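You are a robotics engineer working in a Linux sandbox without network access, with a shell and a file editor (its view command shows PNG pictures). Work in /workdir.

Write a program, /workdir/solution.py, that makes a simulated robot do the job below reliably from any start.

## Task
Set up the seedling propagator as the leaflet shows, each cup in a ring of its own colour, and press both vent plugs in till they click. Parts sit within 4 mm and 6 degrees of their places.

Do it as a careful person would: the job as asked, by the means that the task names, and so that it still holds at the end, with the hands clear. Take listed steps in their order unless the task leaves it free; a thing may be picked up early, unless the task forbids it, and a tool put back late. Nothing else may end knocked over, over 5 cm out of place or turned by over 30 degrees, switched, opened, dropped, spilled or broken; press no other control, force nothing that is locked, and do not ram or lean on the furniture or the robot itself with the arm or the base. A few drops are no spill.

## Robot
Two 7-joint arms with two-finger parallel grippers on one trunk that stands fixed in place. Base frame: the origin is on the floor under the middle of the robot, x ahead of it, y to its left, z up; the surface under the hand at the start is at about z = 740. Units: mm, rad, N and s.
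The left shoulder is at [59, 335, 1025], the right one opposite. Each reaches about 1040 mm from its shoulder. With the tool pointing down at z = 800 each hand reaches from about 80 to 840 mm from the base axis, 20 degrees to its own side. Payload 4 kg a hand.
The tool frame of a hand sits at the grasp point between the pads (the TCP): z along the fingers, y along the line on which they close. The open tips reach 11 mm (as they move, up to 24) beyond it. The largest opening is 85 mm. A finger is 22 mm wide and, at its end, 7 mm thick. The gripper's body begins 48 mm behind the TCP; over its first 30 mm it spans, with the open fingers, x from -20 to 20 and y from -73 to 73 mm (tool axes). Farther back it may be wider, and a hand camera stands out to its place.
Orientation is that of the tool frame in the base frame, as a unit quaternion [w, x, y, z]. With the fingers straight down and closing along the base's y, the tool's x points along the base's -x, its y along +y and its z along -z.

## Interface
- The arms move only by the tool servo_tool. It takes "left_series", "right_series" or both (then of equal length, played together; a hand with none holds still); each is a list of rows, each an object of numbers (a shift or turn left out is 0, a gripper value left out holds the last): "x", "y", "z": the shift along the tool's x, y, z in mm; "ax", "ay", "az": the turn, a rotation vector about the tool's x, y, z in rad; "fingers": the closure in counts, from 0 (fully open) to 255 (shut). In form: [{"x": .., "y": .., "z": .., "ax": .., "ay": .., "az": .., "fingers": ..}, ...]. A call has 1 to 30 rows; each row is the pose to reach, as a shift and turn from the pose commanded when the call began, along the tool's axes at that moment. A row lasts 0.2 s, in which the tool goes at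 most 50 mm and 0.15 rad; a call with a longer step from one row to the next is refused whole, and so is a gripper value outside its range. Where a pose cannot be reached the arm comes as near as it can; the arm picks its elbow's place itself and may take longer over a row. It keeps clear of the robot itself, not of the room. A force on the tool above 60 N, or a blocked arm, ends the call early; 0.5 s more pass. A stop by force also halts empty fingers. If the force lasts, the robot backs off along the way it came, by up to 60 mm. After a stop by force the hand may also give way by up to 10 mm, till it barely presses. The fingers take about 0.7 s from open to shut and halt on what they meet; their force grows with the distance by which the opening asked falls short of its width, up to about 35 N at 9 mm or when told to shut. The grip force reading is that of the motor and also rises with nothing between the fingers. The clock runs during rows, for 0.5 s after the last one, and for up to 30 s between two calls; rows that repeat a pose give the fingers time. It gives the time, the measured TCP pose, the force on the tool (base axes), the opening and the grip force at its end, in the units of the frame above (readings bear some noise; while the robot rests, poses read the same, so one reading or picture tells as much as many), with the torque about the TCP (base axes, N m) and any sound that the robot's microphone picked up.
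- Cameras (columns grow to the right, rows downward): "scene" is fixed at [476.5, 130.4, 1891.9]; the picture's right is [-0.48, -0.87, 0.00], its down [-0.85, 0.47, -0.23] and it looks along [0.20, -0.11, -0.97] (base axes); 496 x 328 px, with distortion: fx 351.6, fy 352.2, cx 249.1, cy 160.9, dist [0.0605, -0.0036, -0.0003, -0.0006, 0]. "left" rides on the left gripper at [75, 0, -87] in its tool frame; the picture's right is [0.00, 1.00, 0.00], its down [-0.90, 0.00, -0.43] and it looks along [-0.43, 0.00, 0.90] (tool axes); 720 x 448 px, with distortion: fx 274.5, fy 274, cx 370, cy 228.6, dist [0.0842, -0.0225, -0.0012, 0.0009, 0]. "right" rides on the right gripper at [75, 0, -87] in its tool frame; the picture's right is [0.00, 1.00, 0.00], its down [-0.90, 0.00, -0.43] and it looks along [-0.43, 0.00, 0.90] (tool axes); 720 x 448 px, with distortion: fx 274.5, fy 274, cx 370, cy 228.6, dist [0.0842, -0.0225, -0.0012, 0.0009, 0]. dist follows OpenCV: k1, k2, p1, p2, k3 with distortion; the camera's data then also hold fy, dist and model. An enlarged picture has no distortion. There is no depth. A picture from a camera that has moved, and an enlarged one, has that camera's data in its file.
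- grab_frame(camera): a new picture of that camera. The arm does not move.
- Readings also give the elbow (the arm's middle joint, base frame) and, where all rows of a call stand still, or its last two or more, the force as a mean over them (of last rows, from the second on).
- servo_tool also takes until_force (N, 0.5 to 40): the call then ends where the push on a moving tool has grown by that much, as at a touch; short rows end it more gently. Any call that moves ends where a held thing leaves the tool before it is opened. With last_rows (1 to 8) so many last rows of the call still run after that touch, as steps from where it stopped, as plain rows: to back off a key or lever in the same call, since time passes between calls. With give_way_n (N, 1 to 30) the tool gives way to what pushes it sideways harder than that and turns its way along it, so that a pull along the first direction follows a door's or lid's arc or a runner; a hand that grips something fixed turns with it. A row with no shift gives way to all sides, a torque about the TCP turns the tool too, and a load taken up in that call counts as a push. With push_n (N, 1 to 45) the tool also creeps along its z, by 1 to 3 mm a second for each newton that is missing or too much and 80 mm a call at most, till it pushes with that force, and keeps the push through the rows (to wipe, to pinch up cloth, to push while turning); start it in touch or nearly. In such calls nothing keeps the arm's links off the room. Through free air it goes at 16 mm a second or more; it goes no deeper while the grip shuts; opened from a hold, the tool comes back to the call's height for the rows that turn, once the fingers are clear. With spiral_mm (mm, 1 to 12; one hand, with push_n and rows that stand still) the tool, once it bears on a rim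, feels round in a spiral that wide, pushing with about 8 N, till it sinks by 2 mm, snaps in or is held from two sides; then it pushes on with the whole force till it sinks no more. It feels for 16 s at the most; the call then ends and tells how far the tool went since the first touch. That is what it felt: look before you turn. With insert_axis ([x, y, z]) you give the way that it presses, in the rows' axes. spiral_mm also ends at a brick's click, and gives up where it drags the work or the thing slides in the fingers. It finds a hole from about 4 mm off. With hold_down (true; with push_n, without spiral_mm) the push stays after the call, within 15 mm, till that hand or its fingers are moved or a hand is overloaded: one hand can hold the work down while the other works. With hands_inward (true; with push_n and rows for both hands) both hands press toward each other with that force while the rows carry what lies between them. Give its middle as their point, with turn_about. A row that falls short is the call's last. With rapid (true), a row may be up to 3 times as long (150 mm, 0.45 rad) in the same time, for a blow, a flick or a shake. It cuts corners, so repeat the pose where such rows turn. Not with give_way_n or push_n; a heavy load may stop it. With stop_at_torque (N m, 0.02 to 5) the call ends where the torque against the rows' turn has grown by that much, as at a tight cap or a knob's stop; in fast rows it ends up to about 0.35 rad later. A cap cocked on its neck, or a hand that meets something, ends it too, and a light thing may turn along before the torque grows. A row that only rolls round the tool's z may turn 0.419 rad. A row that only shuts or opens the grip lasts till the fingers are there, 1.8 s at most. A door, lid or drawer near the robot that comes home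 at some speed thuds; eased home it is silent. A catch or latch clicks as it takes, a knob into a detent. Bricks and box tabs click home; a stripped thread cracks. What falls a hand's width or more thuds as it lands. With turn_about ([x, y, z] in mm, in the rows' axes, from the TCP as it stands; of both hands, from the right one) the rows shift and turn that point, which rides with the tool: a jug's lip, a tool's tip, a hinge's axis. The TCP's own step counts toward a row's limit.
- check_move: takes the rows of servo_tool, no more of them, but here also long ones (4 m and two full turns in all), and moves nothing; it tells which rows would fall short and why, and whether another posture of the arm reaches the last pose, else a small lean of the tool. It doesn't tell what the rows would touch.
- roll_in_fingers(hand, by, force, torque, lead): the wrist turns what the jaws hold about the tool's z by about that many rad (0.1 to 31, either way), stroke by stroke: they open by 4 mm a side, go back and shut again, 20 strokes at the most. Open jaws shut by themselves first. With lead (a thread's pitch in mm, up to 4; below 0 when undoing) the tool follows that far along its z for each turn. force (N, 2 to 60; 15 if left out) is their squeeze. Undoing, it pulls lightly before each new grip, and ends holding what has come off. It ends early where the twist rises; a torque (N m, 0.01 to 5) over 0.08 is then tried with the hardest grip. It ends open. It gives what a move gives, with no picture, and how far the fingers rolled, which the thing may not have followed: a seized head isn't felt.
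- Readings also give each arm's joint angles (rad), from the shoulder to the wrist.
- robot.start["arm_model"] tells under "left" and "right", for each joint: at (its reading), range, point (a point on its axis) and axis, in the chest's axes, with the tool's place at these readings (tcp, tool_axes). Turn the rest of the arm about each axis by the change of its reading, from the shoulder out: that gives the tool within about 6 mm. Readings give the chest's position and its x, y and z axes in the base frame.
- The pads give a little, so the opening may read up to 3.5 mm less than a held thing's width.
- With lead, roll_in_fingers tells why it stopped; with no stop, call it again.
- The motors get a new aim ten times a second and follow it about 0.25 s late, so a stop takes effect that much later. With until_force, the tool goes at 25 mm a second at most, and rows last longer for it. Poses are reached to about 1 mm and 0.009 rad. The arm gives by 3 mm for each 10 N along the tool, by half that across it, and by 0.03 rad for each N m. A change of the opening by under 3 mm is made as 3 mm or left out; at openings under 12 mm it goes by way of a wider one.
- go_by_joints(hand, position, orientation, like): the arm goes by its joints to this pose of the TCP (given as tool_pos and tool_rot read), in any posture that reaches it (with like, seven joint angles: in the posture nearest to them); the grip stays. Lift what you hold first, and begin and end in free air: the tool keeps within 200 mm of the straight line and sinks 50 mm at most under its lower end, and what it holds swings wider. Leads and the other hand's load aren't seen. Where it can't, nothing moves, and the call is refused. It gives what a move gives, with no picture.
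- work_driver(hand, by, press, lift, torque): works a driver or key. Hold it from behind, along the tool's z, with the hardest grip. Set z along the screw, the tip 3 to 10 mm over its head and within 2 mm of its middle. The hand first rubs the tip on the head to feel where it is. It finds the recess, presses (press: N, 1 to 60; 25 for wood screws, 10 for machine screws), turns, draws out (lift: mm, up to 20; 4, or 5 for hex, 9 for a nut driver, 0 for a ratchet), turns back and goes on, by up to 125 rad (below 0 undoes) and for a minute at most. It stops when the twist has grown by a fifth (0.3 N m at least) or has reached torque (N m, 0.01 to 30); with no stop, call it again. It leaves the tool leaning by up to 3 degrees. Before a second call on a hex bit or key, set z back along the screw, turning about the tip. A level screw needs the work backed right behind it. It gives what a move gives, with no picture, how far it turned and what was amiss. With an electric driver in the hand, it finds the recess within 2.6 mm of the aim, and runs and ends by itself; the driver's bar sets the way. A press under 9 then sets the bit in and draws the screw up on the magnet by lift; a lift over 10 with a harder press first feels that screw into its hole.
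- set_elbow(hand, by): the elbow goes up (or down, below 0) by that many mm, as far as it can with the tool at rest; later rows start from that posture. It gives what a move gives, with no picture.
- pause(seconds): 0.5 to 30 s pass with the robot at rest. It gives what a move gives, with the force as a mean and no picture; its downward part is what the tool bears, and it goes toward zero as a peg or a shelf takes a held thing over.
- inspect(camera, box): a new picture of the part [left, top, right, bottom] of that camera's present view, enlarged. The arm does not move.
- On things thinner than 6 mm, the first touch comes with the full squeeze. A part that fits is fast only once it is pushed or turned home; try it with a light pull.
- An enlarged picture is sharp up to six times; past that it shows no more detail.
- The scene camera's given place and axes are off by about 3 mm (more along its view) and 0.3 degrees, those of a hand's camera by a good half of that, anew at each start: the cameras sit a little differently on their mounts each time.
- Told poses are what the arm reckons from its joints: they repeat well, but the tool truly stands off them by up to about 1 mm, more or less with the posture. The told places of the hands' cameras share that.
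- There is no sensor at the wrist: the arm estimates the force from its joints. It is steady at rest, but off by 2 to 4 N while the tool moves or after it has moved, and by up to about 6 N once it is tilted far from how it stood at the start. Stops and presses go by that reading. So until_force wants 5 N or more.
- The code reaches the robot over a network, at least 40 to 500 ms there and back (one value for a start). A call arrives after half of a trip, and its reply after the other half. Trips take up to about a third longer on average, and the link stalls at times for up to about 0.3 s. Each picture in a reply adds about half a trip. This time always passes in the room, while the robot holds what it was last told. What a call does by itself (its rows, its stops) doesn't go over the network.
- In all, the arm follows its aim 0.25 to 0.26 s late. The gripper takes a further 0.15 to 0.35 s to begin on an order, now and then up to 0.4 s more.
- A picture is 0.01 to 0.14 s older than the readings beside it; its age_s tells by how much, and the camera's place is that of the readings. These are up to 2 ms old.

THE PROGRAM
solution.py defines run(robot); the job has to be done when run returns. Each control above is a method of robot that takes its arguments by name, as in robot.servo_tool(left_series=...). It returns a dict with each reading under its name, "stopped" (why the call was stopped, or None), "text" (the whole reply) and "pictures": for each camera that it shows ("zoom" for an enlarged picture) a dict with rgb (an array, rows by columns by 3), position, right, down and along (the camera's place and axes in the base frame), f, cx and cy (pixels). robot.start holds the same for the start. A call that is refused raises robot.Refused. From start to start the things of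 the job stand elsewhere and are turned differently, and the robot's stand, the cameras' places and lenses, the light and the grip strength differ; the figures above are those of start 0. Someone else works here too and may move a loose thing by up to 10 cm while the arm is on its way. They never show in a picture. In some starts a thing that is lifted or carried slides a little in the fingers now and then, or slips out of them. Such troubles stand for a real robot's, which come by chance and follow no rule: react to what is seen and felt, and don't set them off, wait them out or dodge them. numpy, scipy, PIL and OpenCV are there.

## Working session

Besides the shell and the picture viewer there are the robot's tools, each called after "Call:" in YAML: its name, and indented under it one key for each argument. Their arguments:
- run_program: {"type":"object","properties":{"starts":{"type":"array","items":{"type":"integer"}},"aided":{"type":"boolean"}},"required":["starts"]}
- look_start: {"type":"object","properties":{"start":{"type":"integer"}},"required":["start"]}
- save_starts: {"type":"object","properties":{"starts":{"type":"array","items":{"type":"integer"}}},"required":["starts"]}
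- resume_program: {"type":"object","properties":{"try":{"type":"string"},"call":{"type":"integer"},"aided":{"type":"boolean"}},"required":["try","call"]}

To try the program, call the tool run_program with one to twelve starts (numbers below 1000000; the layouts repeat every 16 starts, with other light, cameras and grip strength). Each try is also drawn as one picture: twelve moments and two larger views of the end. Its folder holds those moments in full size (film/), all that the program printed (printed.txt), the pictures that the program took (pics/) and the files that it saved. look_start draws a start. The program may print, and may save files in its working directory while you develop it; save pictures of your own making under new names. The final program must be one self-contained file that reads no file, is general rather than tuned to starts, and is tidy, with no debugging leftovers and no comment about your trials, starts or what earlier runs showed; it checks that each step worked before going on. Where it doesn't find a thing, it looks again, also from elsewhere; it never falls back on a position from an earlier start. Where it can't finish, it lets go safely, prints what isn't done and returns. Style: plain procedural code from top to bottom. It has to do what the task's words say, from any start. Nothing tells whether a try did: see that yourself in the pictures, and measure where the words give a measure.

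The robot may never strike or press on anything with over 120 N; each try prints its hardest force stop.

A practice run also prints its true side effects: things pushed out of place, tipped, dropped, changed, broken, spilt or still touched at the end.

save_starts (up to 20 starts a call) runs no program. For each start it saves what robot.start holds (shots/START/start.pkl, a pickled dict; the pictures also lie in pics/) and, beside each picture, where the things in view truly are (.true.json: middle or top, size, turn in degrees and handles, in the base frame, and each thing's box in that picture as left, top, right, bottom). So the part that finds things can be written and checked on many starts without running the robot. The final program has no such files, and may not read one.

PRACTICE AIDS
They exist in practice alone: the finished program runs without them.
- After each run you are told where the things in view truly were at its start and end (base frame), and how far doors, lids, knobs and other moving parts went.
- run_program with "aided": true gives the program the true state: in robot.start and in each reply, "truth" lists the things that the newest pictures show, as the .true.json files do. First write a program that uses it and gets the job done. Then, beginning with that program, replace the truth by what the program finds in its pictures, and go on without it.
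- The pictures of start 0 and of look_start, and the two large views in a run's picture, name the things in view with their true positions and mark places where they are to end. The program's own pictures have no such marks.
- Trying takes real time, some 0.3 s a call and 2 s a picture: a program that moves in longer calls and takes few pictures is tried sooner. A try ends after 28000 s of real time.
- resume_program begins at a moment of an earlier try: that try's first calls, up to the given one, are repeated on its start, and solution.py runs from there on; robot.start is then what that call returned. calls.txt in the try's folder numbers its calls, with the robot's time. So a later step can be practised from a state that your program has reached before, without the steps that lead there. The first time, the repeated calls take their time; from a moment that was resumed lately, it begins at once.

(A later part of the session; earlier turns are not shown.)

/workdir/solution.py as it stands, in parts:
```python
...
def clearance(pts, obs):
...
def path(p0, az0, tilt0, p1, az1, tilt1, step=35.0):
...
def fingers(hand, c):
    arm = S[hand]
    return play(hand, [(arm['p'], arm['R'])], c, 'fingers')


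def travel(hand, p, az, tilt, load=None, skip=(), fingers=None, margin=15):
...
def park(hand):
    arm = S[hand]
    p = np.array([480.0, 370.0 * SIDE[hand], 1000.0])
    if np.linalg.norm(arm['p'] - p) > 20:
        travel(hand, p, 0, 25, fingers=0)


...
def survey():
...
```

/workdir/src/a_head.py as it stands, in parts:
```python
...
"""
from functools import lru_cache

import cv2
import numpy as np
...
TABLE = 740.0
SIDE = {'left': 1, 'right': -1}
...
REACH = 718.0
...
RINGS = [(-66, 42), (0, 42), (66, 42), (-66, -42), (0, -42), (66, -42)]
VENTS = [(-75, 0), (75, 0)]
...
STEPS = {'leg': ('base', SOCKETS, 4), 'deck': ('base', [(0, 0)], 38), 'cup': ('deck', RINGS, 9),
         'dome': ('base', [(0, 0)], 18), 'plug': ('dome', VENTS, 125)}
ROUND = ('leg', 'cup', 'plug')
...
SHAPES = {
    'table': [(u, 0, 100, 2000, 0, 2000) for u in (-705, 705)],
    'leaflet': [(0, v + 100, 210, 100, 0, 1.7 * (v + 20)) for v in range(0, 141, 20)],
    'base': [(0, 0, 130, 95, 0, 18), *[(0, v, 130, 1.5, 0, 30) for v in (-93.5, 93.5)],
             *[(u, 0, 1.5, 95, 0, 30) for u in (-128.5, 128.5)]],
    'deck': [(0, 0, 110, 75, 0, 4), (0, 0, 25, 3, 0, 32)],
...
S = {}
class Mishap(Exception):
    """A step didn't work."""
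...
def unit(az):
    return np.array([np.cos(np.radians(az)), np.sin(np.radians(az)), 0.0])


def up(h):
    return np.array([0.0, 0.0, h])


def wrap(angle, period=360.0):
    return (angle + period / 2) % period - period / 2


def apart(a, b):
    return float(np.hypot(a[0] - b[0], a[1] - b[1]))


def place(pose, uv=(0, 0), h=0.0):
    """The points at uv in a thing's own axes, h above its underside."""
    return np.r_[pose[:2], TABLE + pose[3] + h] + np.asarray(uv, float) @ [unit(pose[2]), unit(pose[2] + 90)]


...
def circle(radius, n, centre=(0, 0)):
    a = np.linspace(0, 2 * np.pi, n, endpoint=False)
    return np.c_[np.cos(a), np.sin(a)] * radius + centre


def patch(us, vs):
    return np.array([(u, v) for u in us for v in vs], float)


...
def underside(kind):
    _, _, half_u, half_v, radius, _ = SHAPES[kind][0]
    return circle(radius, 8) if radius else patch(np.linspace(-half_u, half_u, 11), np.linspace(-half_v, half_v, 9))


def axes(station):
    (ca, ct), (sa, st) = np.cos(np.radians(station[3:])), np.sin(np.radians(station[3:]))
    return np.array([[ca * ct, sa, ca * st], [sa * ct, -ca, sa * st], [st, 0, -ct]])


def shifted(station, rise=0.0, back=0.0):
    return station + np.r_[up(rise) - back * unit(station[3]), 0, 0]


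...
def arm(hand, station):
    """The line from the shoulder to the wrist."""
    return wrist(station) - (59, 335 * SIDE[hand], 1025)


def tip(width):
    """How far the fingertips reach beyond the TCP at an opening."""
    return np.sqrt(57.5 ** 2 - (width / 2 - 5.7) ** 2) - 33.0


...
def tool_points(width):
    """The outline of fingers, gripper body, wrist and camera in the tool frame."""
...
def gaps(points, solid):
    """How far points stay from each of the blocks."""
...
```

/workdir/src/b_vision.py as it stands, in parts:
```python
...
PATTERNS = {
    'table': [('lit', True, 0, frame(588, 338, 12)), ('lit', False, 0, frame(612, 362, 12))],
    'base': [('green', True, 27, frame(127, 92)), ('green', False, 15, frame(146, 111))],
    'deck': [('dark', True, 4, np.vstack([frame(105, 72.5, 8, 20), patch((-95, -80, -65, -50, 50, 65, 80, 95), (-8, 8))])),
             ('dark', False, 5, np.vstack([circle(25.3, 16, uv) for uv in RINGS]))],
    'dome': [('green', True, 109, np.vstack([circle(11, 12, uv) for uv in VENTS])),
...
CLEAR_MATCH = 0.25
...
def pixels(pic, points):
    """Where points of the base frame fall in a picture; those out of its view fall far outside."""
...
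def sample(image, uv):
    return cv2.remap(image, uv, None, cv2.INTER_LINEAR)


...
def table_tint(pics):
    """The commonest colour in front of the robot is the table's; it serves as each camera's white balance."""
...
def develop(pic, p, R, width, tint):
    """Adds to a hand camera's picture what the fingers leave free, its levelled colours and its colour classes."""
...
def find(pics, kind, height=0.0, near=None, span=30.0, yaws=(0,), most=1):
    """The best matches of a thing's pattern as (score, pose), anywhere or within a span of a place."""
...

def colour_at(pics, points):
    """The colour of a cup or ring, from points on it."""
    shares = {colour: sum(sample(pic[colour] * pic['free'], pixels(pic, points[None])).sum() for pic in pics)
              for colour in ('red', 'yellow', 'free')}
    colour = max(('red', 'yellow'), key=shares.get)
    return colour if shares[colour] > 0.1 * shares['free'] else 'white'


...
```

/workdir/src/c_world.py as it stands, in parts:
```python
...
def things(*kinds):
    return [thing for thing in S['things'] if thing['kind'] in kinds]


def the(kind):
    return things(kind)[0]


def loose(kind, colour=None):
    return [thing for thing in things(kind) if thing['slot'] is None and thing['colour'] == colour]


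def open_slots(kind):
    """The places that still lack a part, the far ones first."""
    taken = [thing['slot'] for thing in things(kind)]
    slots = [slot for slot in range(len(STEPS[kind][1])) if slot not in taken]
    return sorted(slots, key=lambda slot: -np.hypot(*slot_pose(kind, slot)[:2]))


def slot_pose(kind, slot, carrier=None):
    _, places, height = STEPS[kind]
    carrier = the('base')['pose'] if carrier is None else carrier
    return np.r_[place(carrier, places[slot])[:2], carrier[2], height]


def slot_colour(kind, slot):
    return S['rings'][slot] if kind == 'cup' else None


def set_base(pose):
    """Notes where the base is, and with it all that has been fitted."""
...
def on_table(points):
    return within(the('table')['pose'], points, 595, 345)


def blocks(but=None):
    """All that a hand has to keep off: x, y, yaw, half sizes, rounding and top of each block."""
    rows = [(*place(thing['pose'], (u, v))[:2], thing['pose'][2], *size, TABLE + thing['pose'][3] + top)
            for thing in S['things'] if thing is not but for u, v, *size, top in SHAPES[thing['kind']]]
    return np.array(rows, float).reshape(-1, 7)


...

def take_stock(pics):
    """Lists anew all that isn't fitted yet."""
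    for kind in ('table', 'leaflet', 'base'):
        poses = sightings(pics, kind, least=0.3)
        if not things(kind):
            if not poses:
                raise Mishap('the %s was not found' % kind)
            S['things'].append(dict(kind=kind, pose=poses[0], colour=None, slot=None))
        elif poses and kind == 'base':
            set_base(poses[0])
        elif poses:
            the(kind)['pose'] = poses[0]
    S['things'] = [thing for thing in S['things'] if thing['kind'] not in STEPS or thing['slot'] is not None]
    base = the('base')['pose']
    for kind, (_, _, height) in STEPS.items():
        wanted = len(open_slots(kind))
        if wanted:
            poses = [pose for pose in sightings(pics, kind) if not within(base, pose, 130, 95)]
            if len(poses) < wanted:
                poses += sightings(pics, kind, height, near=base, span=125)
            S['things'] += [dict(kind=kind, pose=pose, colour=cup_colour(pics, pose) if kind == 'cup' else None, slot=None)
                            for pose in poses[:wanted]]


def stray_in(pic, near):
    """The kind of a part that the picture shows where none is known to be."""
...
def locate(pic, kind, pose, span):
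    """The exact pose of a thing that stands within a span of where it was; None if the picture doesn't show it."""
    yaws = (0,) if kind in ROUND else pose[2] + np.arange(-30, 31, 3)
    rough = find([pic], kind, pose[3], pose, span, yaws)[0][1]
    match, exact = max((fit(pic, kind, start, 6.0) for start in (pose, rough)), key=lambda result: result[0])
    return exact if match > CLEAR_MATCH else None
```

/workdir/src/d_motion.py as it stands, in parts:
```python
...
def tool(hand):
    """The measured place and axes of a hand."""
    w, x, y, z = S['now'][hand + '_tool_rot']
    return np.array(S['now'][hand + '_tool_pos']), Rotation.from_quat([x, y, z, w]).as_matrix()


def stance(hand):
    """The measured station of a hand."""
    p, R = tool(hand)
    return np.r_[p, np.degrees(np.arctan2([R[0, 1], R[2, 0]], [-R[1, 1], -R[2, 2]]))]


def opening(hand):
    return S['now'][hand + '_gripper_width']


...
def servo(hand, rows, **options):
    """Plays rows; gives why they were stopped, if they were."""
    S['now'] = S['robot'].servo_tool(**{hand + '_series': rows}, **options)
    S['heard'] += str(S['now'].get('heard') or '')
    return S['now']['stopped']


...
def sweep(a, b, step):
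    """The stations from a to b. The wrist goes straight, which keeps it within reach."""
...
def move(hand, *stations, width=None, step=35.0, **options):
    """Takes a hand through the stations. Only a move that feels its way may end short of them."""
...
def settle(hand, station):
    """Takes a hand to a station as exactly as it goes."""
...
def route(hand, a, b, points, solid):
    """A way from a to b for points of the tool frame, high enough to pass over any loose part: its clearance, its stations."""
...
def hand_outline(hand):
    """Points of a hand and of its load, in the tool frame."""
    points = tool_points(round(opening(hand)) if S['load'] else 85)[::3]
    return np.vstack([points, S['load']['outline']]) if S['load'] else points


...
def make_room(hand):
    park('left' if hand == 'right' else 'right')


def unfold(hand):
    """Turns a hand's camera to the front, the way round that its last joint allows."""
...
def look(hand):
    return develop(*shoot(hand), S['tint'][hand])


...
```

```bash
cd /workdir; cat > src/e_plan.py <<'E'


# ---------------------------------------------------------------- planning

# How parts are held: their width there, how high and how far behind their middle the fingertips' lower edge is,
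# the openings before and in the grip, and for handles the hand's heading from the part's yaw.
GRIPS = {
    'leg': [dict(width=15, low=17, behind=4, wide=38, shut=0)],
    'cup': [dict(width=45, low=35.5, behind=3, wide=63, shut=41)],
    'plug': [dict(width=26, low=6.5, behind=3, wide=46, shut=0)],
    'deck': [dict(width=50, low=7.5, behind=2, wide=70, shut=0, turn=90), dict(width=6, low=7.5, behind=6, wide=26, shut=0, turn=0)],
    'dome': [dict(width=60, low=108.5, behind=2, wide=80, shut=0, turn=90), dict(width=12, low=108.5, behind=6, wide=32, shut=0, turn=0)],
}


def grip_station(pose, az, tilt, grip):
    station = np.array([0.0, 0.0, 0.0, az, tilt])
    station[:3] = place(pose, h=grip['low']) - grip['behind'] * unit(az) - axes(station) @ (-11, 0, tip(grip['width']))
    return station


def effort(hand, station, width, solid):
    """How awkward a station is: turned far, near the end of the arm's reach, or close to things."""
    line = arm(hand, station)
    far = np.linalg.norm(line + up(110))
    turn = abs(wrap(station[3] - np.degrees(np.arctan2(line[1], line[0]))))
    if far > REACH or np.linalg.norm(line) < 300 or turn > 125 or station[1] * SIDE[hand] < -290:
        return np.inf
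    gap = gaps(station[:3] + tool_points(width) @ axes(station).T, solid)
    return turn / 30 + max(far - 680, 0) / 15 + (0.5 * np.maximum(12 - gap, 0) + 20 * np.maximum(2 - gap, 0)).sum()


def easiest(hand, pose, tilt, grip, width, solid):
    """The least effort with which a hand holds a part at a pose, and the station for it."""
    if 'turn' in grip:
        headings = wrap(pose[2] + grip['turn'] + np.array([0, 180]))
    else:
        headings = np.degrees(np.arctan2(pose[1] - 335 * SIDE[hand], pose[0])) + np.arange(-90, 91, 10)
    stations = [grip_station(pose, az, tilt, grip) for az in headings]
    return min(((effort(hand, station, width, solid), station) for station in stations), key=lambda pair: pair[0])


def plans(kind, pose, goal, grips, solid):
    """The ways in which one hand takes a part from a pose to a goal."""
    found = []
    for hand, tilt, grip in product(SIDE, range(25, 66, 5), grips):
        first, take = easiest(hand, pose, tilt, grip, grip['wide'], solid)
        if np.isfinite(first):
            second, put = easiest(hand, goal, tilt, grip, grip['width'] + 10, solid)
            found.append(dict(effort=first + second + abs(tilt - 37) / 6, hand=hand, grip=grip, take=take, put=put, goal=goal,
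                              outline=(place(pose, underside(kind)) - take[:3]) @ axes(take)))
    return sorted((plan for plan in found if np.isfinite(plan['effort'])), key=lambda plan: plan['effort'])


def first_passable(candidates, solid):
    for plan in candidates[:12]:
        points = np.vstack([tool_points(plan['grip']['width'])[::3], plan['outline']])
        if route(plan['hand'], plan['take'], plan['put'], points, solid)[0] > 18:
            return plan
    return None


def detours(kind, pose, goal, solid):
    """The ways to put a part down on a free spot of the table from which a hand takes it to its goal with ease."""
    spots = [np.r_[place(the('table')['pose'], uv)[:2], goal[2] + turn, 0]
             for uv in patch(range(-480, 481, 30), range(-240, 181, 30)) for turn in range(-60, 61, 15)]
    spots.sort(key=lambda spot: apart(spot, pose) / 100 + abs(spot[2] - goal[2]) / 30)
    free = (spot for spot in spots if on_table(place(spot, underside(kind))) and gaps(place(spot, underside(kind)), solid).min() > 25)
    found = []
    for spot in islice(free, 120):
        onward = plans(kind, spot, goal, GRIPS[kind][:1], solid)
        if onward and onward[0]['effort'] < 9:
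            found += [dict(plan, effort=plan['effort'] + onward[0]['effort']) for plan in plans(kind, pose, spot, GRIPS[kind], solid)[:1]]
    return sorted(found, key=lambda plan: plan['effort'])


def plan_for(thing, goal):
    """How to move a part next: to its goal, or, if its handle lies badly, to a better spot first."""
    kind, pose, solid = thing['kind'], thing['pose'], blocks(thing)
    direct = first_passable(plans(kind, pose, goal, GRIPS[kind][:1], solid), solid)
    if kind not in ROUND and (direct is None or direct['effort'] > 12):
        direct = first_passable(detours(kind, pose, goal, solid), solid) or direct
    if direct is None:
        raise Mishap('no way was found to move the ' + kind)
    return direct


def part_for(kind, slot):
    """The loose part for a slot; parts and slots are paired from right to left."""
    colour = slot_colour(kind, slot)
    parts = sorted(loose(kind, colour), key=lambda thing: thing['pose'][1])
    rivals = sorted((other for other in open_slots(kind) if slot_colour(kind, other) == colour),
                    key=lambda other: slot_pose(kind, other)[1])
    if not parts:
        raise Mishap('no %s was found' % name(kind, colour))
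    return parts[min(rivals.index(slot), len(parts) - 1)]


def name(kind, colour):
    return colour + ' ' + kind if colour else kind
E
cat > src/f_job.py <<'E'


# ---------------------------------------------------------------- the job

# Bringing a part in: how far above and short of its place it is looked at, from how high the hand feels its way down,
# how far over its seat it is let go, and how far aside the seat is sought if the part lands on a rim.
LANDINGS = {
    'leg': dict(rise=50, back=40, feel=12, end=-1, seek=2.2),
    'deck': dict(rise=30, back=60, feel=18, end=-1, seek=2.5),
    'cup': dict(rise=95, back=55, feel=40, end=-0.5, seek=4.0),
    'dome': dict(rise=90, back=0, feel=18, end=-1, seek=2.2),
    'plug': dict(rise=30, back=40, feel=12, end=3, seek=2.0),
}
SEEK = [(0, 0), (-1, 0), (1, 0), (0, 1), (0, -1), (-1, 1), (1, -1), (-1, -1), (1, 1)]


def viewpoint(hand, station, kind):
    """From where a hand sees what it grips at a station."""
    view = shifted(station, 110, 30) if kind in ROUND else shifted(station, 125, 70)
    return shifted(view, back=max(np.linalg.norm(arm(hand, view)) - REACH, 0))


def holds(hand, grip):
    return max(grip['width'] - 3.6, grip['shut'] + 1.3) < opening(hand) < grip['width'] + 4


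def pick(thing, plan):
    """Finds a part where it was seen, and grips it."""
    hand, grip, kind = plan['hand'], plan['grip'], thing['kind']
    travel(hand, viewpoint(hand, plan['take'], kind))
    pic = look(hand)
    pose = locate(pic, kind, thing['pose'], 15)
    if pose is None or not shows([pic], kind, pose):
        raise Mishap('the %s is not where it was' % kind)
    stray = not S['wary'] and stray_in(pic, pose)
    if stray:
        S['wary'] = True
        raise Mishap('a %s has been moved' % stray)
    turn = 0 if kind in ROUND else pose[2] - thing['pose'][2]
    take = grip_station(pose, plan['take'][3] + turn, plan['take'][4], grip)
    thing['pose'] = pose
    move(hand, shifted(take, 100), shifted(take, SHAPES[kind][-1][5] - grip['low'] + 8), width=grip['wide'])
    if feel_down(hand, take, 10, 8) > 3:
        raise Mishap('something is in the way at the ' + kind)
    pic = look(hand)
    match, seen = fit(pic, kind, pose)
    if match < CLEAR_MATCH or apart(seen, pose) > 4:
        raise Mishap('the %s is not between the fingers' % kind)
    fingers(hand, grip['shut'])
    if not holds(hand, grip):
        raise Mishap('the %s was not gripped' % kind)
    p, R = tool(hand)
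    S['load'] = dict(thing=thing, hand=hand, grip=grip, origin=stance(hand), middle=R.T @ (place(pose) - p),
                     yaw=pose[2] - stance(hand)[3], outline=(place(pose, underside(kind)) - p) @ R)
    move(hand, shifted(stance(hand), 25), step=13)


def load_pose():
    load = S['load']
    p, R = tool(load['hand'])
    x, y, z = p + R @ load['middle']
    return np.array([x, y, stance(load['hand'])[3] + load['yaw'], z - TABLE])


def check_load():
    load = S['load']
    if not holds(load['hand'], load['grip']):
        raise Mishap('the %s has slipped out' % load['thing']['kind'])


def measure_load(pic):
    """Measures how the part really sits in the fingers."""
    load = S['load']
    match, pose = fit(pic, load['thing']['kind'], load_pose(), 7.0)
    if match < CLEAR_MATCH:
        raise Mishap('the %s sits badly in the fingers' % load['thing']['kind'])
    p, R = tool(load['hand'])
    load.update(middle=R.T @ (place(pose) - p), yaw=pose[2] - stance(load['hand'])[3])


def load_station(goal, like):
    """The station, turned much like another, at which the part in the hand has a given pose."""
    load = S['load']
    station = like.copy()
    if load['thing']['kind'] not in ROUND:
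        station[3] += wrap(goal[2] - load['yaw'] - like[3], 180)
    station[:3] = place(goal) - axes(station) @ load['middle']
    return station


def hover(hand, station, kind):
    """Carries the part to near a station, where the camera sees both it and its place."""
    landing, points, solid = LANDINGS[kind], hand_outline(hand), blocks(S['load']['thing'])
    for rise in range(landing['rise'], 130, 8):
        near = shifted(station, rise, landing['back'])
        if clearance(sweep(near, shifted(station, rise), 20) + [near], points, solid) > 9:
            break
    travel(hand, near)
    check_load()


def find_carrier(pic, kind):
    """The exact pose of what a kind of part is set on."""
    carrier = the(STEPS[kind][0])
    pose = locate(pic, carrier['kind'], carrier['pose'], 110)
    if pose is None:
        raise Mishap('the %s is not where it was' % carrier['kind'])
    pose[2] = carrier['pose'][2] + wrap(pose[2] - carrier['pose'][2], 180)
    set_base(pose)
    return pose


def sight_base(plan, kind):
    """Measures the base and checks what is in it while the hand is still empty: a big part will hide it."""
    hand = plan['hand']
    travel(hand, shifted(plan['put'], TABLE + 145 - plan['put'][2], 60))
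    pic = look(hand)
    pose = find_carrier(pic, kind)
    if missing([pic]):
        raise Mishap('a fitted part is gone')
    return pose


def aim(hand, kind, slot, like, sighted):
    """Brings the part in the hand near its slot and measures both; gives the station that seats it."""
    for _ in range(3):
        expected = slot_pose(kind, slot)
        hover(hand, load_station(expected, like), kind)
        pic = look(hand)
        measure_load(pic)
        goal = slot_pose(kind, slot, find_carrier(pic, kind))
        if apart(goal, expected) < 8:
            if sighted is not None and apart(sighted, goal) < 8:
                goal = slot_pose(kind, slot, sighted)
            if kind == 'plug':
                goal[:2] = fit(pic, 'vent', np.r_[goal[:3], STEPS['dome'][2]], 1.5)[1][:2]
            return load_station(goal, like)
    raise Mishap('the place for the %s does not keep still' % kind)


def lower(hand, station, kind):
    """Lowers the part onto its seat; where it lands too high, tries all round."""
    landing = LANDINGS[kind]
    move(hand, shifted(station, stance(hand)[2] - station[2]))
    if feel_down(hand, shifted(station, landing['feel']), 10, 8) > 8:
        raise Mishap('something is in the way of the ' + kind)
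    tried = []
    for i in range(len(SEEK) + 1):
        at = station + np.r_[SEEK[i], 0, 0, 0] * landing['seek'] if i < len(SEEK) else min(tried, key=lambda pair: pair[0])[1]
        if i:
            move(hand, shifted(stance(hand), station[2] + landing['feel'] - stance(hand)[2]), step=10)
        settle(hand, shifted(at, landing['feel']))
        check_load()
        tried.append((feel_down(hand, shifted(at, landing['end']), 4, 5), at))
        if tried[-1][0] < 4.5:
            break


def let_go():
    load = S['load']
    load['thing']['pose'], S['load'] = load_pose(), None
    fingers(load['hand'], load['grip']['width'] + 10)
    move(load['hand'], shifted(stance(load['hand']), 70), step=20)


def seated(hand, station, kind, slot):
    """Looks at a part that has been let go; gives the picture and the part's pose."""
    travel(hand, viewpoint(hand, station, kind))
    pic = look(hand)
    goal = slot_pose(kind, slot, find_carrier(pic, kind))
    pose = locate(pic, kind, goal, 12)
    if pose is None or not shows([pic], kind, pose) or apart(pose, goal) > 3.5:
        raise Mishap('the %s does not sit in its place' % kind)
    return pic, pose


def press(hand, like, pose):
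    """Presses a plug with the shut fingertips, harder and harder till it clicks."""
    top = grip_station(pose, *like[3:], dict(width=0, low=19, behind=0))
    move(hand, shifted(top, 70), shifted(top, 30), width=0)
    move(hand, shifted(top, 6))
    feel_down(hand, shifted(top, -8), 3, 5)
    # A push straight down would shove the base away from the shoulder, as the arm gives.
    line = arm(hand, top) * (1, 1, 0)
    way = up(-1) - 0.33 * line / np.linalg.norm(line)
    way = tool(hand)[1].T @ way / np.linalg.norm(way)
    for force in (20, 27, 33, 39, 45):
        if 'snap' not in S['heard']:
            servo(hand, [dict(z=0.0)] * 10, push_n=force, insert_axis=way.tolist())
    servo(hand, [dict(zip('xyz', (tool(hand)[1].T @ up(h)).tolist())) for h in (8, 16, 28, 40, 40)])


def install(kind, slot):
    """Moves a part to its slot, or to a spot on its way there, and checks it."""
    thing = part_for(kind, slot)
    goal = slot_pose(kind, slot)
    plan = plan_for(thing, goal)
    hand = plan['hand']
    make_room(hand)
    if plan['goal'] is not goal:
        pick(thing, plan)
        station = load_station(plan['goal'], plan['put'])
        travel(hand, shifted(station, 25))
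        check_load()
        feel_down(hand, shifted(station, -1), 5, 5)
        let_go()
        return
    sighted = None if kind in ROUND else sight_base(plan, kind)
    pick(thing, plan)
    station = aim(hand, kind, slot, plan['put'], sighted)
    S['heard'] = ''
    lower(hand, station, kind)
    let_go()
    pic, pose = seated(hand, station, kind, slot)
    if kind == 'deck':
        S['rings'] = [colour_at([pic], place(slot_pose(kind, slot), circle(25.3, 24, uv), 6)) for uv in RINGS]
    if kind == 'plug':
        for _ in range(3):
            if 'snap' not in S['heard']:
                press(hand, station, pose)
                pic, pose = seated(hand, station, kind, slot)
        thing['loose'] = 'snap' not in S['heard']
    thing.update(slot=slot, pose=slot_pose(kind, slot))
    S['wary'] = False


def withdraw():
    """After a mishap: puts back what is held, lets go and lifts the hands clear."""
    load = S['load']
    if load and holds(load['hand'], load['grip']):
        try:
            travel(load['hand'], shifted(load['origin'], 40))
        except (Mishap, S['robot'].Refused) as why:
            print('Setting the part down where it is:', why)
        feel_down(load['hand'], shifted(stance(load['hand']), load['origin'][2] - stance(load['hand'])[2]), 10, 5)
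        let_go()
    S['load'] = None
    for hand in SIDE:
        if stance(hand)[2] < TABLE + 240:
            fingers(hand, min(opening(hand) + 8, 85))
            move(hand, shifted(stance(hand), min(TABLE + 240 - stance(hand)[2], 110)), step=20)


def run(robot):
    S.update(robot=robot, now=robot.start, things=[], tint={}, load=None, heard='', wary=False)
    surveys, failures, known = 0, 0, False
    for hand in SIDE:
        unfold(hand)
    for _ in range(50):
        try:
            if not known:
                surveys += 1
                withdraw()
                survey(surveys - 1)
                known = True
            kind = next((kind for kind in STEPS if open_slots(kind)), None)
            if kind is None or failures > 5:
                break
            install(kind, open_slots(kind)[0])
            failures = 0
        except (Mishap, robot.Refused) as why:
            print('Looking again, as', why)
            failures, known = failures + 1, False
            if failures > 7:
                break
    try:
        withdraw()
        for hand in SIDE:
            park(hand)
    except (Mishap, robot.Refused) as why:
        print('The hands were not parked, as', why)
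    undone = ['%d %s(s) not fitted' % (len(places) - sum(thing['slot'] is not None for thing in things(kind)), kind)
              for kind, (_, places, _) in STEPS.items() if sum(thing['slot'] is not None for thing in things(kind)) < len(places)]
    undone += ['a plug did not click' for thing in things('plug') if thing.get('loose')]
    print('Not done: ' + ', '.join(undone) if undone else 'The propagator is set up.')
E
python3 - <<'E'
s=open('/workdir/src/a_head.py').read()
s=s.replace("from functools import lru_cache\n","from functools import lru_cache\nfrom itertools import islice, product\n")
open('/workdir/src/a_head.py','w').write(s)
s=open('/workdir/src/b_vision.py').read()
old=s[s.index("def colour_at"):]
new='''def share(pics, colour, points):
    """How much of a colour class the pictures show at the points; NaN if these are mostly hidden."""
    uvs = [pixels(pic, points[None]) for pic in pics]
    seen = sum(sample(pic['free'], uv).sum() for pic, uv in zip(pics, uvs))
    shown = sum((sample(pic[colour], uv) * sample(pic['free'], uv)).sum() for pic, uv in zip(pics, uvs))
    return shown / seen if seen > 0.6 * len(points) else np.nan


def shows(pics, kind, pose):
    """False if the pictures clearly show no such thing at a pose."""
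    colour, _, h, places = PATTERNS[kind][0]
    return not share(pics, colour, place(pose, places, h)) < 0.15


def colour_at(pics, points):
    """The colour of a cup or ring, from points on it."""
    red, yellow = (share(pics, colour, points) for colour in ('red', 'yellow'))
    return ('red' if red > yellow else 'yellow') if max(red, yellow) > 0.1 else 'white'


def cup_colour(pics, pose):
    return colour_at(pics, np.vstack([place(pose, circle(r, 16), h) for r, h in ((22, 46), (22, 38), (15, 25))]))
'''
open('/workdir/src/b_vision.py','w').write(s.replace(old,new))
s=open('/workdir/src/c_world.py').read()
s=s.replace('''def take_stock(pics):''','''def missing(pics):
    """The fitted parts that ought to be in plain view, and aren't there."""
    exposed = 'leg' if open_slots('deck') else 'cup' if open_slots('dome') else 'plug'
    return [thing for thing in things(exposed) if thing['slot'] is not None and not shows(pics, exposed, thing['pose'])]


def take_stock(pics):''')
s=s.replace('''    S['things'] = [thing for thing in S['things'] if thing['kind'] not in STEPS''','''    for thing in missing(pics):
        thing['slot'] = None
    S['things'] = [thing for thing in S['things'] if thing['kind'] not in STEPS''')
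open('/workdir/src/c_world.py','w').write(s)
E
cat > src/z_dev.py <<'E'


# ======== development wrapper (not part of the final program)
import pickle as _pickle, builtins as _bi, time as _time, traceback as _tb
_OUT = open('log.txt', 'w'); _LOG = []; _D = dict(calls=0, truth=[], known={}, t=0, elbow=1e9, rel=None)
np.set_printoptions(precision=1, suppress=True, linewidth=220)
def _log(*a): _bi.print(*a, file=_OUT, flush=True)
def print(*a):
    _log('PRINT', *a); _bi.print('t%.0f' % _D['t'], *a)
class _Stop(BaseException): pass
def _tp(t): return np.array([t['centre'][0], t['centre'][1], t['yaw'], t['foot_top_z'][0] - TABLE])
def _true(kind, pose):
    c = [t for t in _D['truth'] if t['name'].endswith('dome' if kind == 'vent' else 'leg' if kind == 'flange' else kind)]
    if not c: return None
    ps = [(_tp(t), t['tilt']) for t in c]
    if kind == 'vent': ps = [(np.r_[place(p, uv)[:2], p[2:]], tl) for p, tl in ps for uv in VENTS]
    return min(ps, key=lambda p: apart(p[0], pose))
def _err(kind, pose):
    t = _true(kind, pose)
    if t is None: return ''
    e = pose - t[0]; e[2] = 0 if kind in ROUND + ('vent', 'flange') else wrap(e[2], 180)
    return 'err %s tilt %s' % (e, t[1])
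def _watch(r):
    if 'truth' not in r: return
    _D['truth'] = r['truth']; load = S.get('load')
    if load and 'left_tool_pos' in r:
        w, x, y, z = r[load['hand'] + '_tool_rot']; R = Rotation.from_quat([x, y, z, w]).as_matrix(); p = np.array(r[load['hand'] + '_tool_pos'])
        c = [t for t in r['truth'] if t['name'].endswith(load['thing']['kind'])]
        if c:
            t = min(c, key=lambda t: np.linalg.norm(t['centre'] - p)); rel = R.T @ (t['centre'] - p)
            if _D['rel'] is not None and (np.linalg.norm(rel - _D['rel'][0]) > 2.5 or abs(t['tilt'] - _D['rel'][1]) > 2):
                _log('SLID', t['name'], r['t'], 'tool frame', rel - _D['rel'][0], 'world', R @ (rel - _D['rel'][0]), 'tilt', t['tilt'], 'at', t['centre'])
            _D['rel'] = (rel, t['tilt'])
    elif not load: _D['rel'] = None
class _Proxy:
    def __init__(s, r): s._r = r; s.start = r.start; s.Refused = r.Refused
    def __getattr__(s, k):
        def call(**kw):
            _D['calls'] += 1
            if _D['calls'] > 1000: raise _Stop('call cap')
            st = [f.name for f in _tb.extract_stack()[:-1] if not f.name.startswith(('_', '<')) and f.name not in ('servo', 'shoot', 'run')]
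            st = '/'.join(st[st.index('install') + 1:] if 'install' in st else st[-4:])
            try: r = getattr(s._r, k)(**kw)
            except s.Refused as e:
                _log('REFUSED', st, e); raise
            _watch(r)
            if k == 'grab_frame':
                h = kw['camera']; pic = r['pictures'][h]; d = {a: b for a, b in pic.items() if a != 'rgb'}; p, R = tool(h); sn = stance(h)
                d.update(png=cv2.imencode('.png', pic['rgb'])[1].tobytes(), truth=r.get('truth'), tag=st + ' ' + _D.get('kind', ''), hand=h, p=p, R=R, width=opening(h), az=sn[3], tilt=sn[4], tint=S['tint'].get(h))
                _LOG.append(d); _log('  #%d pic %d %s' % (_D['calls'], len(_LOG) - 1, st))
            elif 't' in r:
                _D['t'] = r['t']; h = kw.get('hand') or ('left' if 'left_series' in kw else 'right')
                extra = [(a, r[a]) for a in r if a not in ('stopped', 'text', 't', 'chest position', 'chest axes', 'truth', 'pictures') and not a.startswith(('left_', 'right_', 'stopped')) and 'allow' not in a]
                _log('  #%d %.0f %s %s %s F%s w%.1f el%s q%s' % (_D['calls'], r['t'], st, h[0], r[h + '_tool_pos'], r[h + '_ft_force'], r[h + '_gripper_width'], [int(v) for v in r[h + '_elbow']], r[h + '_joint angles'][4:]), (r['stopped'] or '')[:110], str(extra)[:220] if extra else '')
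                if things('table'): _D['elbow'] = min(_D['elbow'], r['right_elbow'][1] - the('table')['pose'][1] + 612)
            return r
        return call
_fit = fit
def fit(pic, kind, pose, *a):
    m, q = _fit(pic, kind, pose, *a); _log('    fit %s %.2f %s %s' % (kind, m, q, _err(kind, q))); return m, q
_take_stock = take_stock
def take_stock(pics):
    _take_stock(pics)
    _log('STOCK', '; '.join('%s %s %s' % (name(t['kind'], t['colour']), t['pose'], t['slot']) for t in S['things']))
    if SURVEY_ONLY: raise _Stop('survey only')
_plan_for = plan_for
def plan_for(thing, goal):
    t0 = _time.process_time(); _D['kind'] = thing['kind']; p = _plan_for(thing, goal)
    _log('PLAN', name(thing['kind'], thing['colour']), thing['pose'], '->', p['goal'], 'effort %.1f' % p['effort'], p['hand'], p['take'][3:], p['put'][3:], p['grip']['width'], '%.1fs' % (_time.process_time() - t0)); return p
_feel_down = feel_down
def feel_down(hand, station, step, force):
    v = _feel_down(hand, station, step, force); load = S['load']; txt = ''
    if load and _D['truth']:
        k = load['thing']['kind']; t = _true(k, load_pose()); c = _true(STEPS[k][0], load_pose())
        if t and c:
            g = min((np.r_[place(c[0], uv)[:2], c[0][2]] for uv in STEPS[k][1]), key=lambda g: apart(g, t[0]))
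            txt = '%s true off %s yaw %.0f z %.0f tilt %s' % (k, t[0][:2] - g[:2], 0 if k in ROUND else wrap(t[0][2] - g[2], 180), t[0][3], t[1])
    _log('    FELT%d short %.1f miss %s %s' % (step, v, (stance(hand) - station)[:2], txt)); return v
_run = run
def run(robot):
    try: _run(_Proxy(robot))
    except _Stop as e: print('STOP', e)
    finally:
        _pickle.dump(_LOG, open('log.pkl', 'wb')); print('calls', _D['calls'], 'elbow-wall', round(_D['elbow']), 'cpu', round(_time.process_time()))
E
cat > build.sh <<'E'
#!/bin/bash
# usage: build.sh final|dev|survey
cd /workdir; cat src/[a-f]_*.py > final.py
case $1 in
 final) cp final.py solution.py;;
 dev) (cat final.py src/z_dev.py; echo "SURVEY_ONLY = False") > solution.py;;
 survey) (cat final.py src/z_dev.py; echo "SURVEY_ONLY = True") > solution.py;;
esac
python3 -m py_compile solution.py && wc -l final.py; python3 -m pyflakes final.py 2>/dev/null
E
chmod +x build.sh; ./build.sh survey
cat > src/vt.py <<'E'
import sys; sys.path.insert(0,'/workdir')
import numpy as np, cv2, time, glob
from dump import load, montage
np.set_printoptions(precision=1,suppress=True,linewidth=220)
exec(''.join(open(f).read() for f in sorted(glob.glob('/workdir/src/[a-f]_*.py'))))
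RUNS=['008_start0','010_start2','010_start3','010_start6','010_start13']
def prep(run):
    L=load('/workdir/runs/'+run)
    tint={h:table_tint([d for d in L if d['hand']==h and 'survey' in d['tag']][:3]) for h in SIDE}
    for d in L: d['tint']=tint[d['hand']]
    return L
def dev(d):
    return develop(dict(d),d['p'],d['R'],d['width'],d['tint'])
def tp(t): return np.array([t['centre'][0],t['centre'][1],t['yaw'],t['foot_top_z'][0]-TABLE])
def truths(ds,kind):
    out={}
    for d in ds:
        for t in d['truth'] or []:
            if t['name'].endswith(kind): out[tuple(t['centre'])]=t
    return list(out.values())
E
cat > src/t7.py <<'E'
exec(open('/workdir/src/vt.py').read())
for run in sys.argv[1:] or RUNS:
    L=prep(run); ds=L[:6]; pics=[dev(d) for d in ds]; S.update(things=[]); t0=time.time()
    take_stock(pics); out=[]
    for t in S['things']:
        k=t['kind']; p=t['pose'].copy()
        sc=find(pics,k,0,p,3,(p[2],))[0][0]
        if k=='table': out.append('table %.2f %s'%(sc,(p-the('base')['pose'])[:3])); continue
        if k=='leaflet': p[:2]=place(p,(0,96))[:2]
        T=truths(L[:12],k)
        if not T: out.append(k+' ?'); continue
        tt=min(T,key=lambda t:apart(tp(t),p))
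        out.append('%s %.2f/%.0f%s'%(k[:4],sc,apart(tp(tt),p),('' if k!='cup' or tt['name'].startswith(t['colour']) else 'BADCOL') if k in ROUND else '/%.0f'%wrap(p[2]-tt['yaw'],180)))
    print(run,len(S['things']),' '.join(out),'%.0fs'%(time.time()-t0),flush=True)
E
python3 src/t7.py
```

```text
1007 final.py
008_start0 17 table 0.70 [67.5 10.   0. ] leaf 0.89/8/0 base 0.95/3/0 leg 0.91/2 leg 0.89/2 leg 0.87/4 leg 0.83/3 deck 0.79/2/0 cup 0.88/2 cup 0.85/2 cup 0.85/2 cup 0.84/3 cup 0.80/4 cup 0.78/1 dome 0.91/1/0 plug 0.95/1 plug 0.94/2 14s
010_start2 17 table 0.74 [67.5 10.   0. ] leaf 0.70/4/0 base 0.96/2/0 leg 0.87/7 leg 0.85/4 leg 0.83/3 leg 0.83/3 deck 0.87/2/-1 cup 0.90/3 cup 0.89/3 cup 0.85/3 cup 0.81/3 cup 0.79/5 cup 0.77/3 dome 0.87/3/1 plug 0.88/2 plug 0.80/1 14s
010_start3 17 table 0.76 [65.   7.5  0. ] leaf 0.90/8/-2 base 0.95/4/0 leg 0.90/4 leg 0.89/0 leg 0.85/4 leg 0.79/2 deck 0.83/5/-1 cup 0.91/5 cup 0.87/4 cup 0.86/3 cup 0.82/7 cup 0.77/7 cup 0.76/8 dome 0.87/3/0 plug 0.92/4 plug 0.88/3 13s
010_start6 17 table 0.74 [70.   2.5  0. ] leaf 0.81/6/1 base 0.94/0/0 leg 0.84/2 leg 0.78/2 leg 0.75/2 leg 0.74/2 deck 0.87/0/1 cup 0.86/2 cup 0.84/1 cup 0.81/5 cup 0.78/3 cup 0.78/4 cup 0.73/6 dome 0.94/2/1 plug 0.97/1 plug 0.85/2 13s
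010_start13 17 table 0.71 [67.5  7.5  0. ] leaf 0.90/9/-1 base 0.94/0/0 leg 0.91/3 leg 0.89/0 leg 0.88/1 leg 0.84/2 deck 0.83/1/1 cup 0.88/4 cup 0.87/2 cup 0.84/3 cup 0.79/2 cup 0.78/1 cup 0.77/2 dome 0.94/2/0 plug 0.94/1 plug 0.90/1 14s
```

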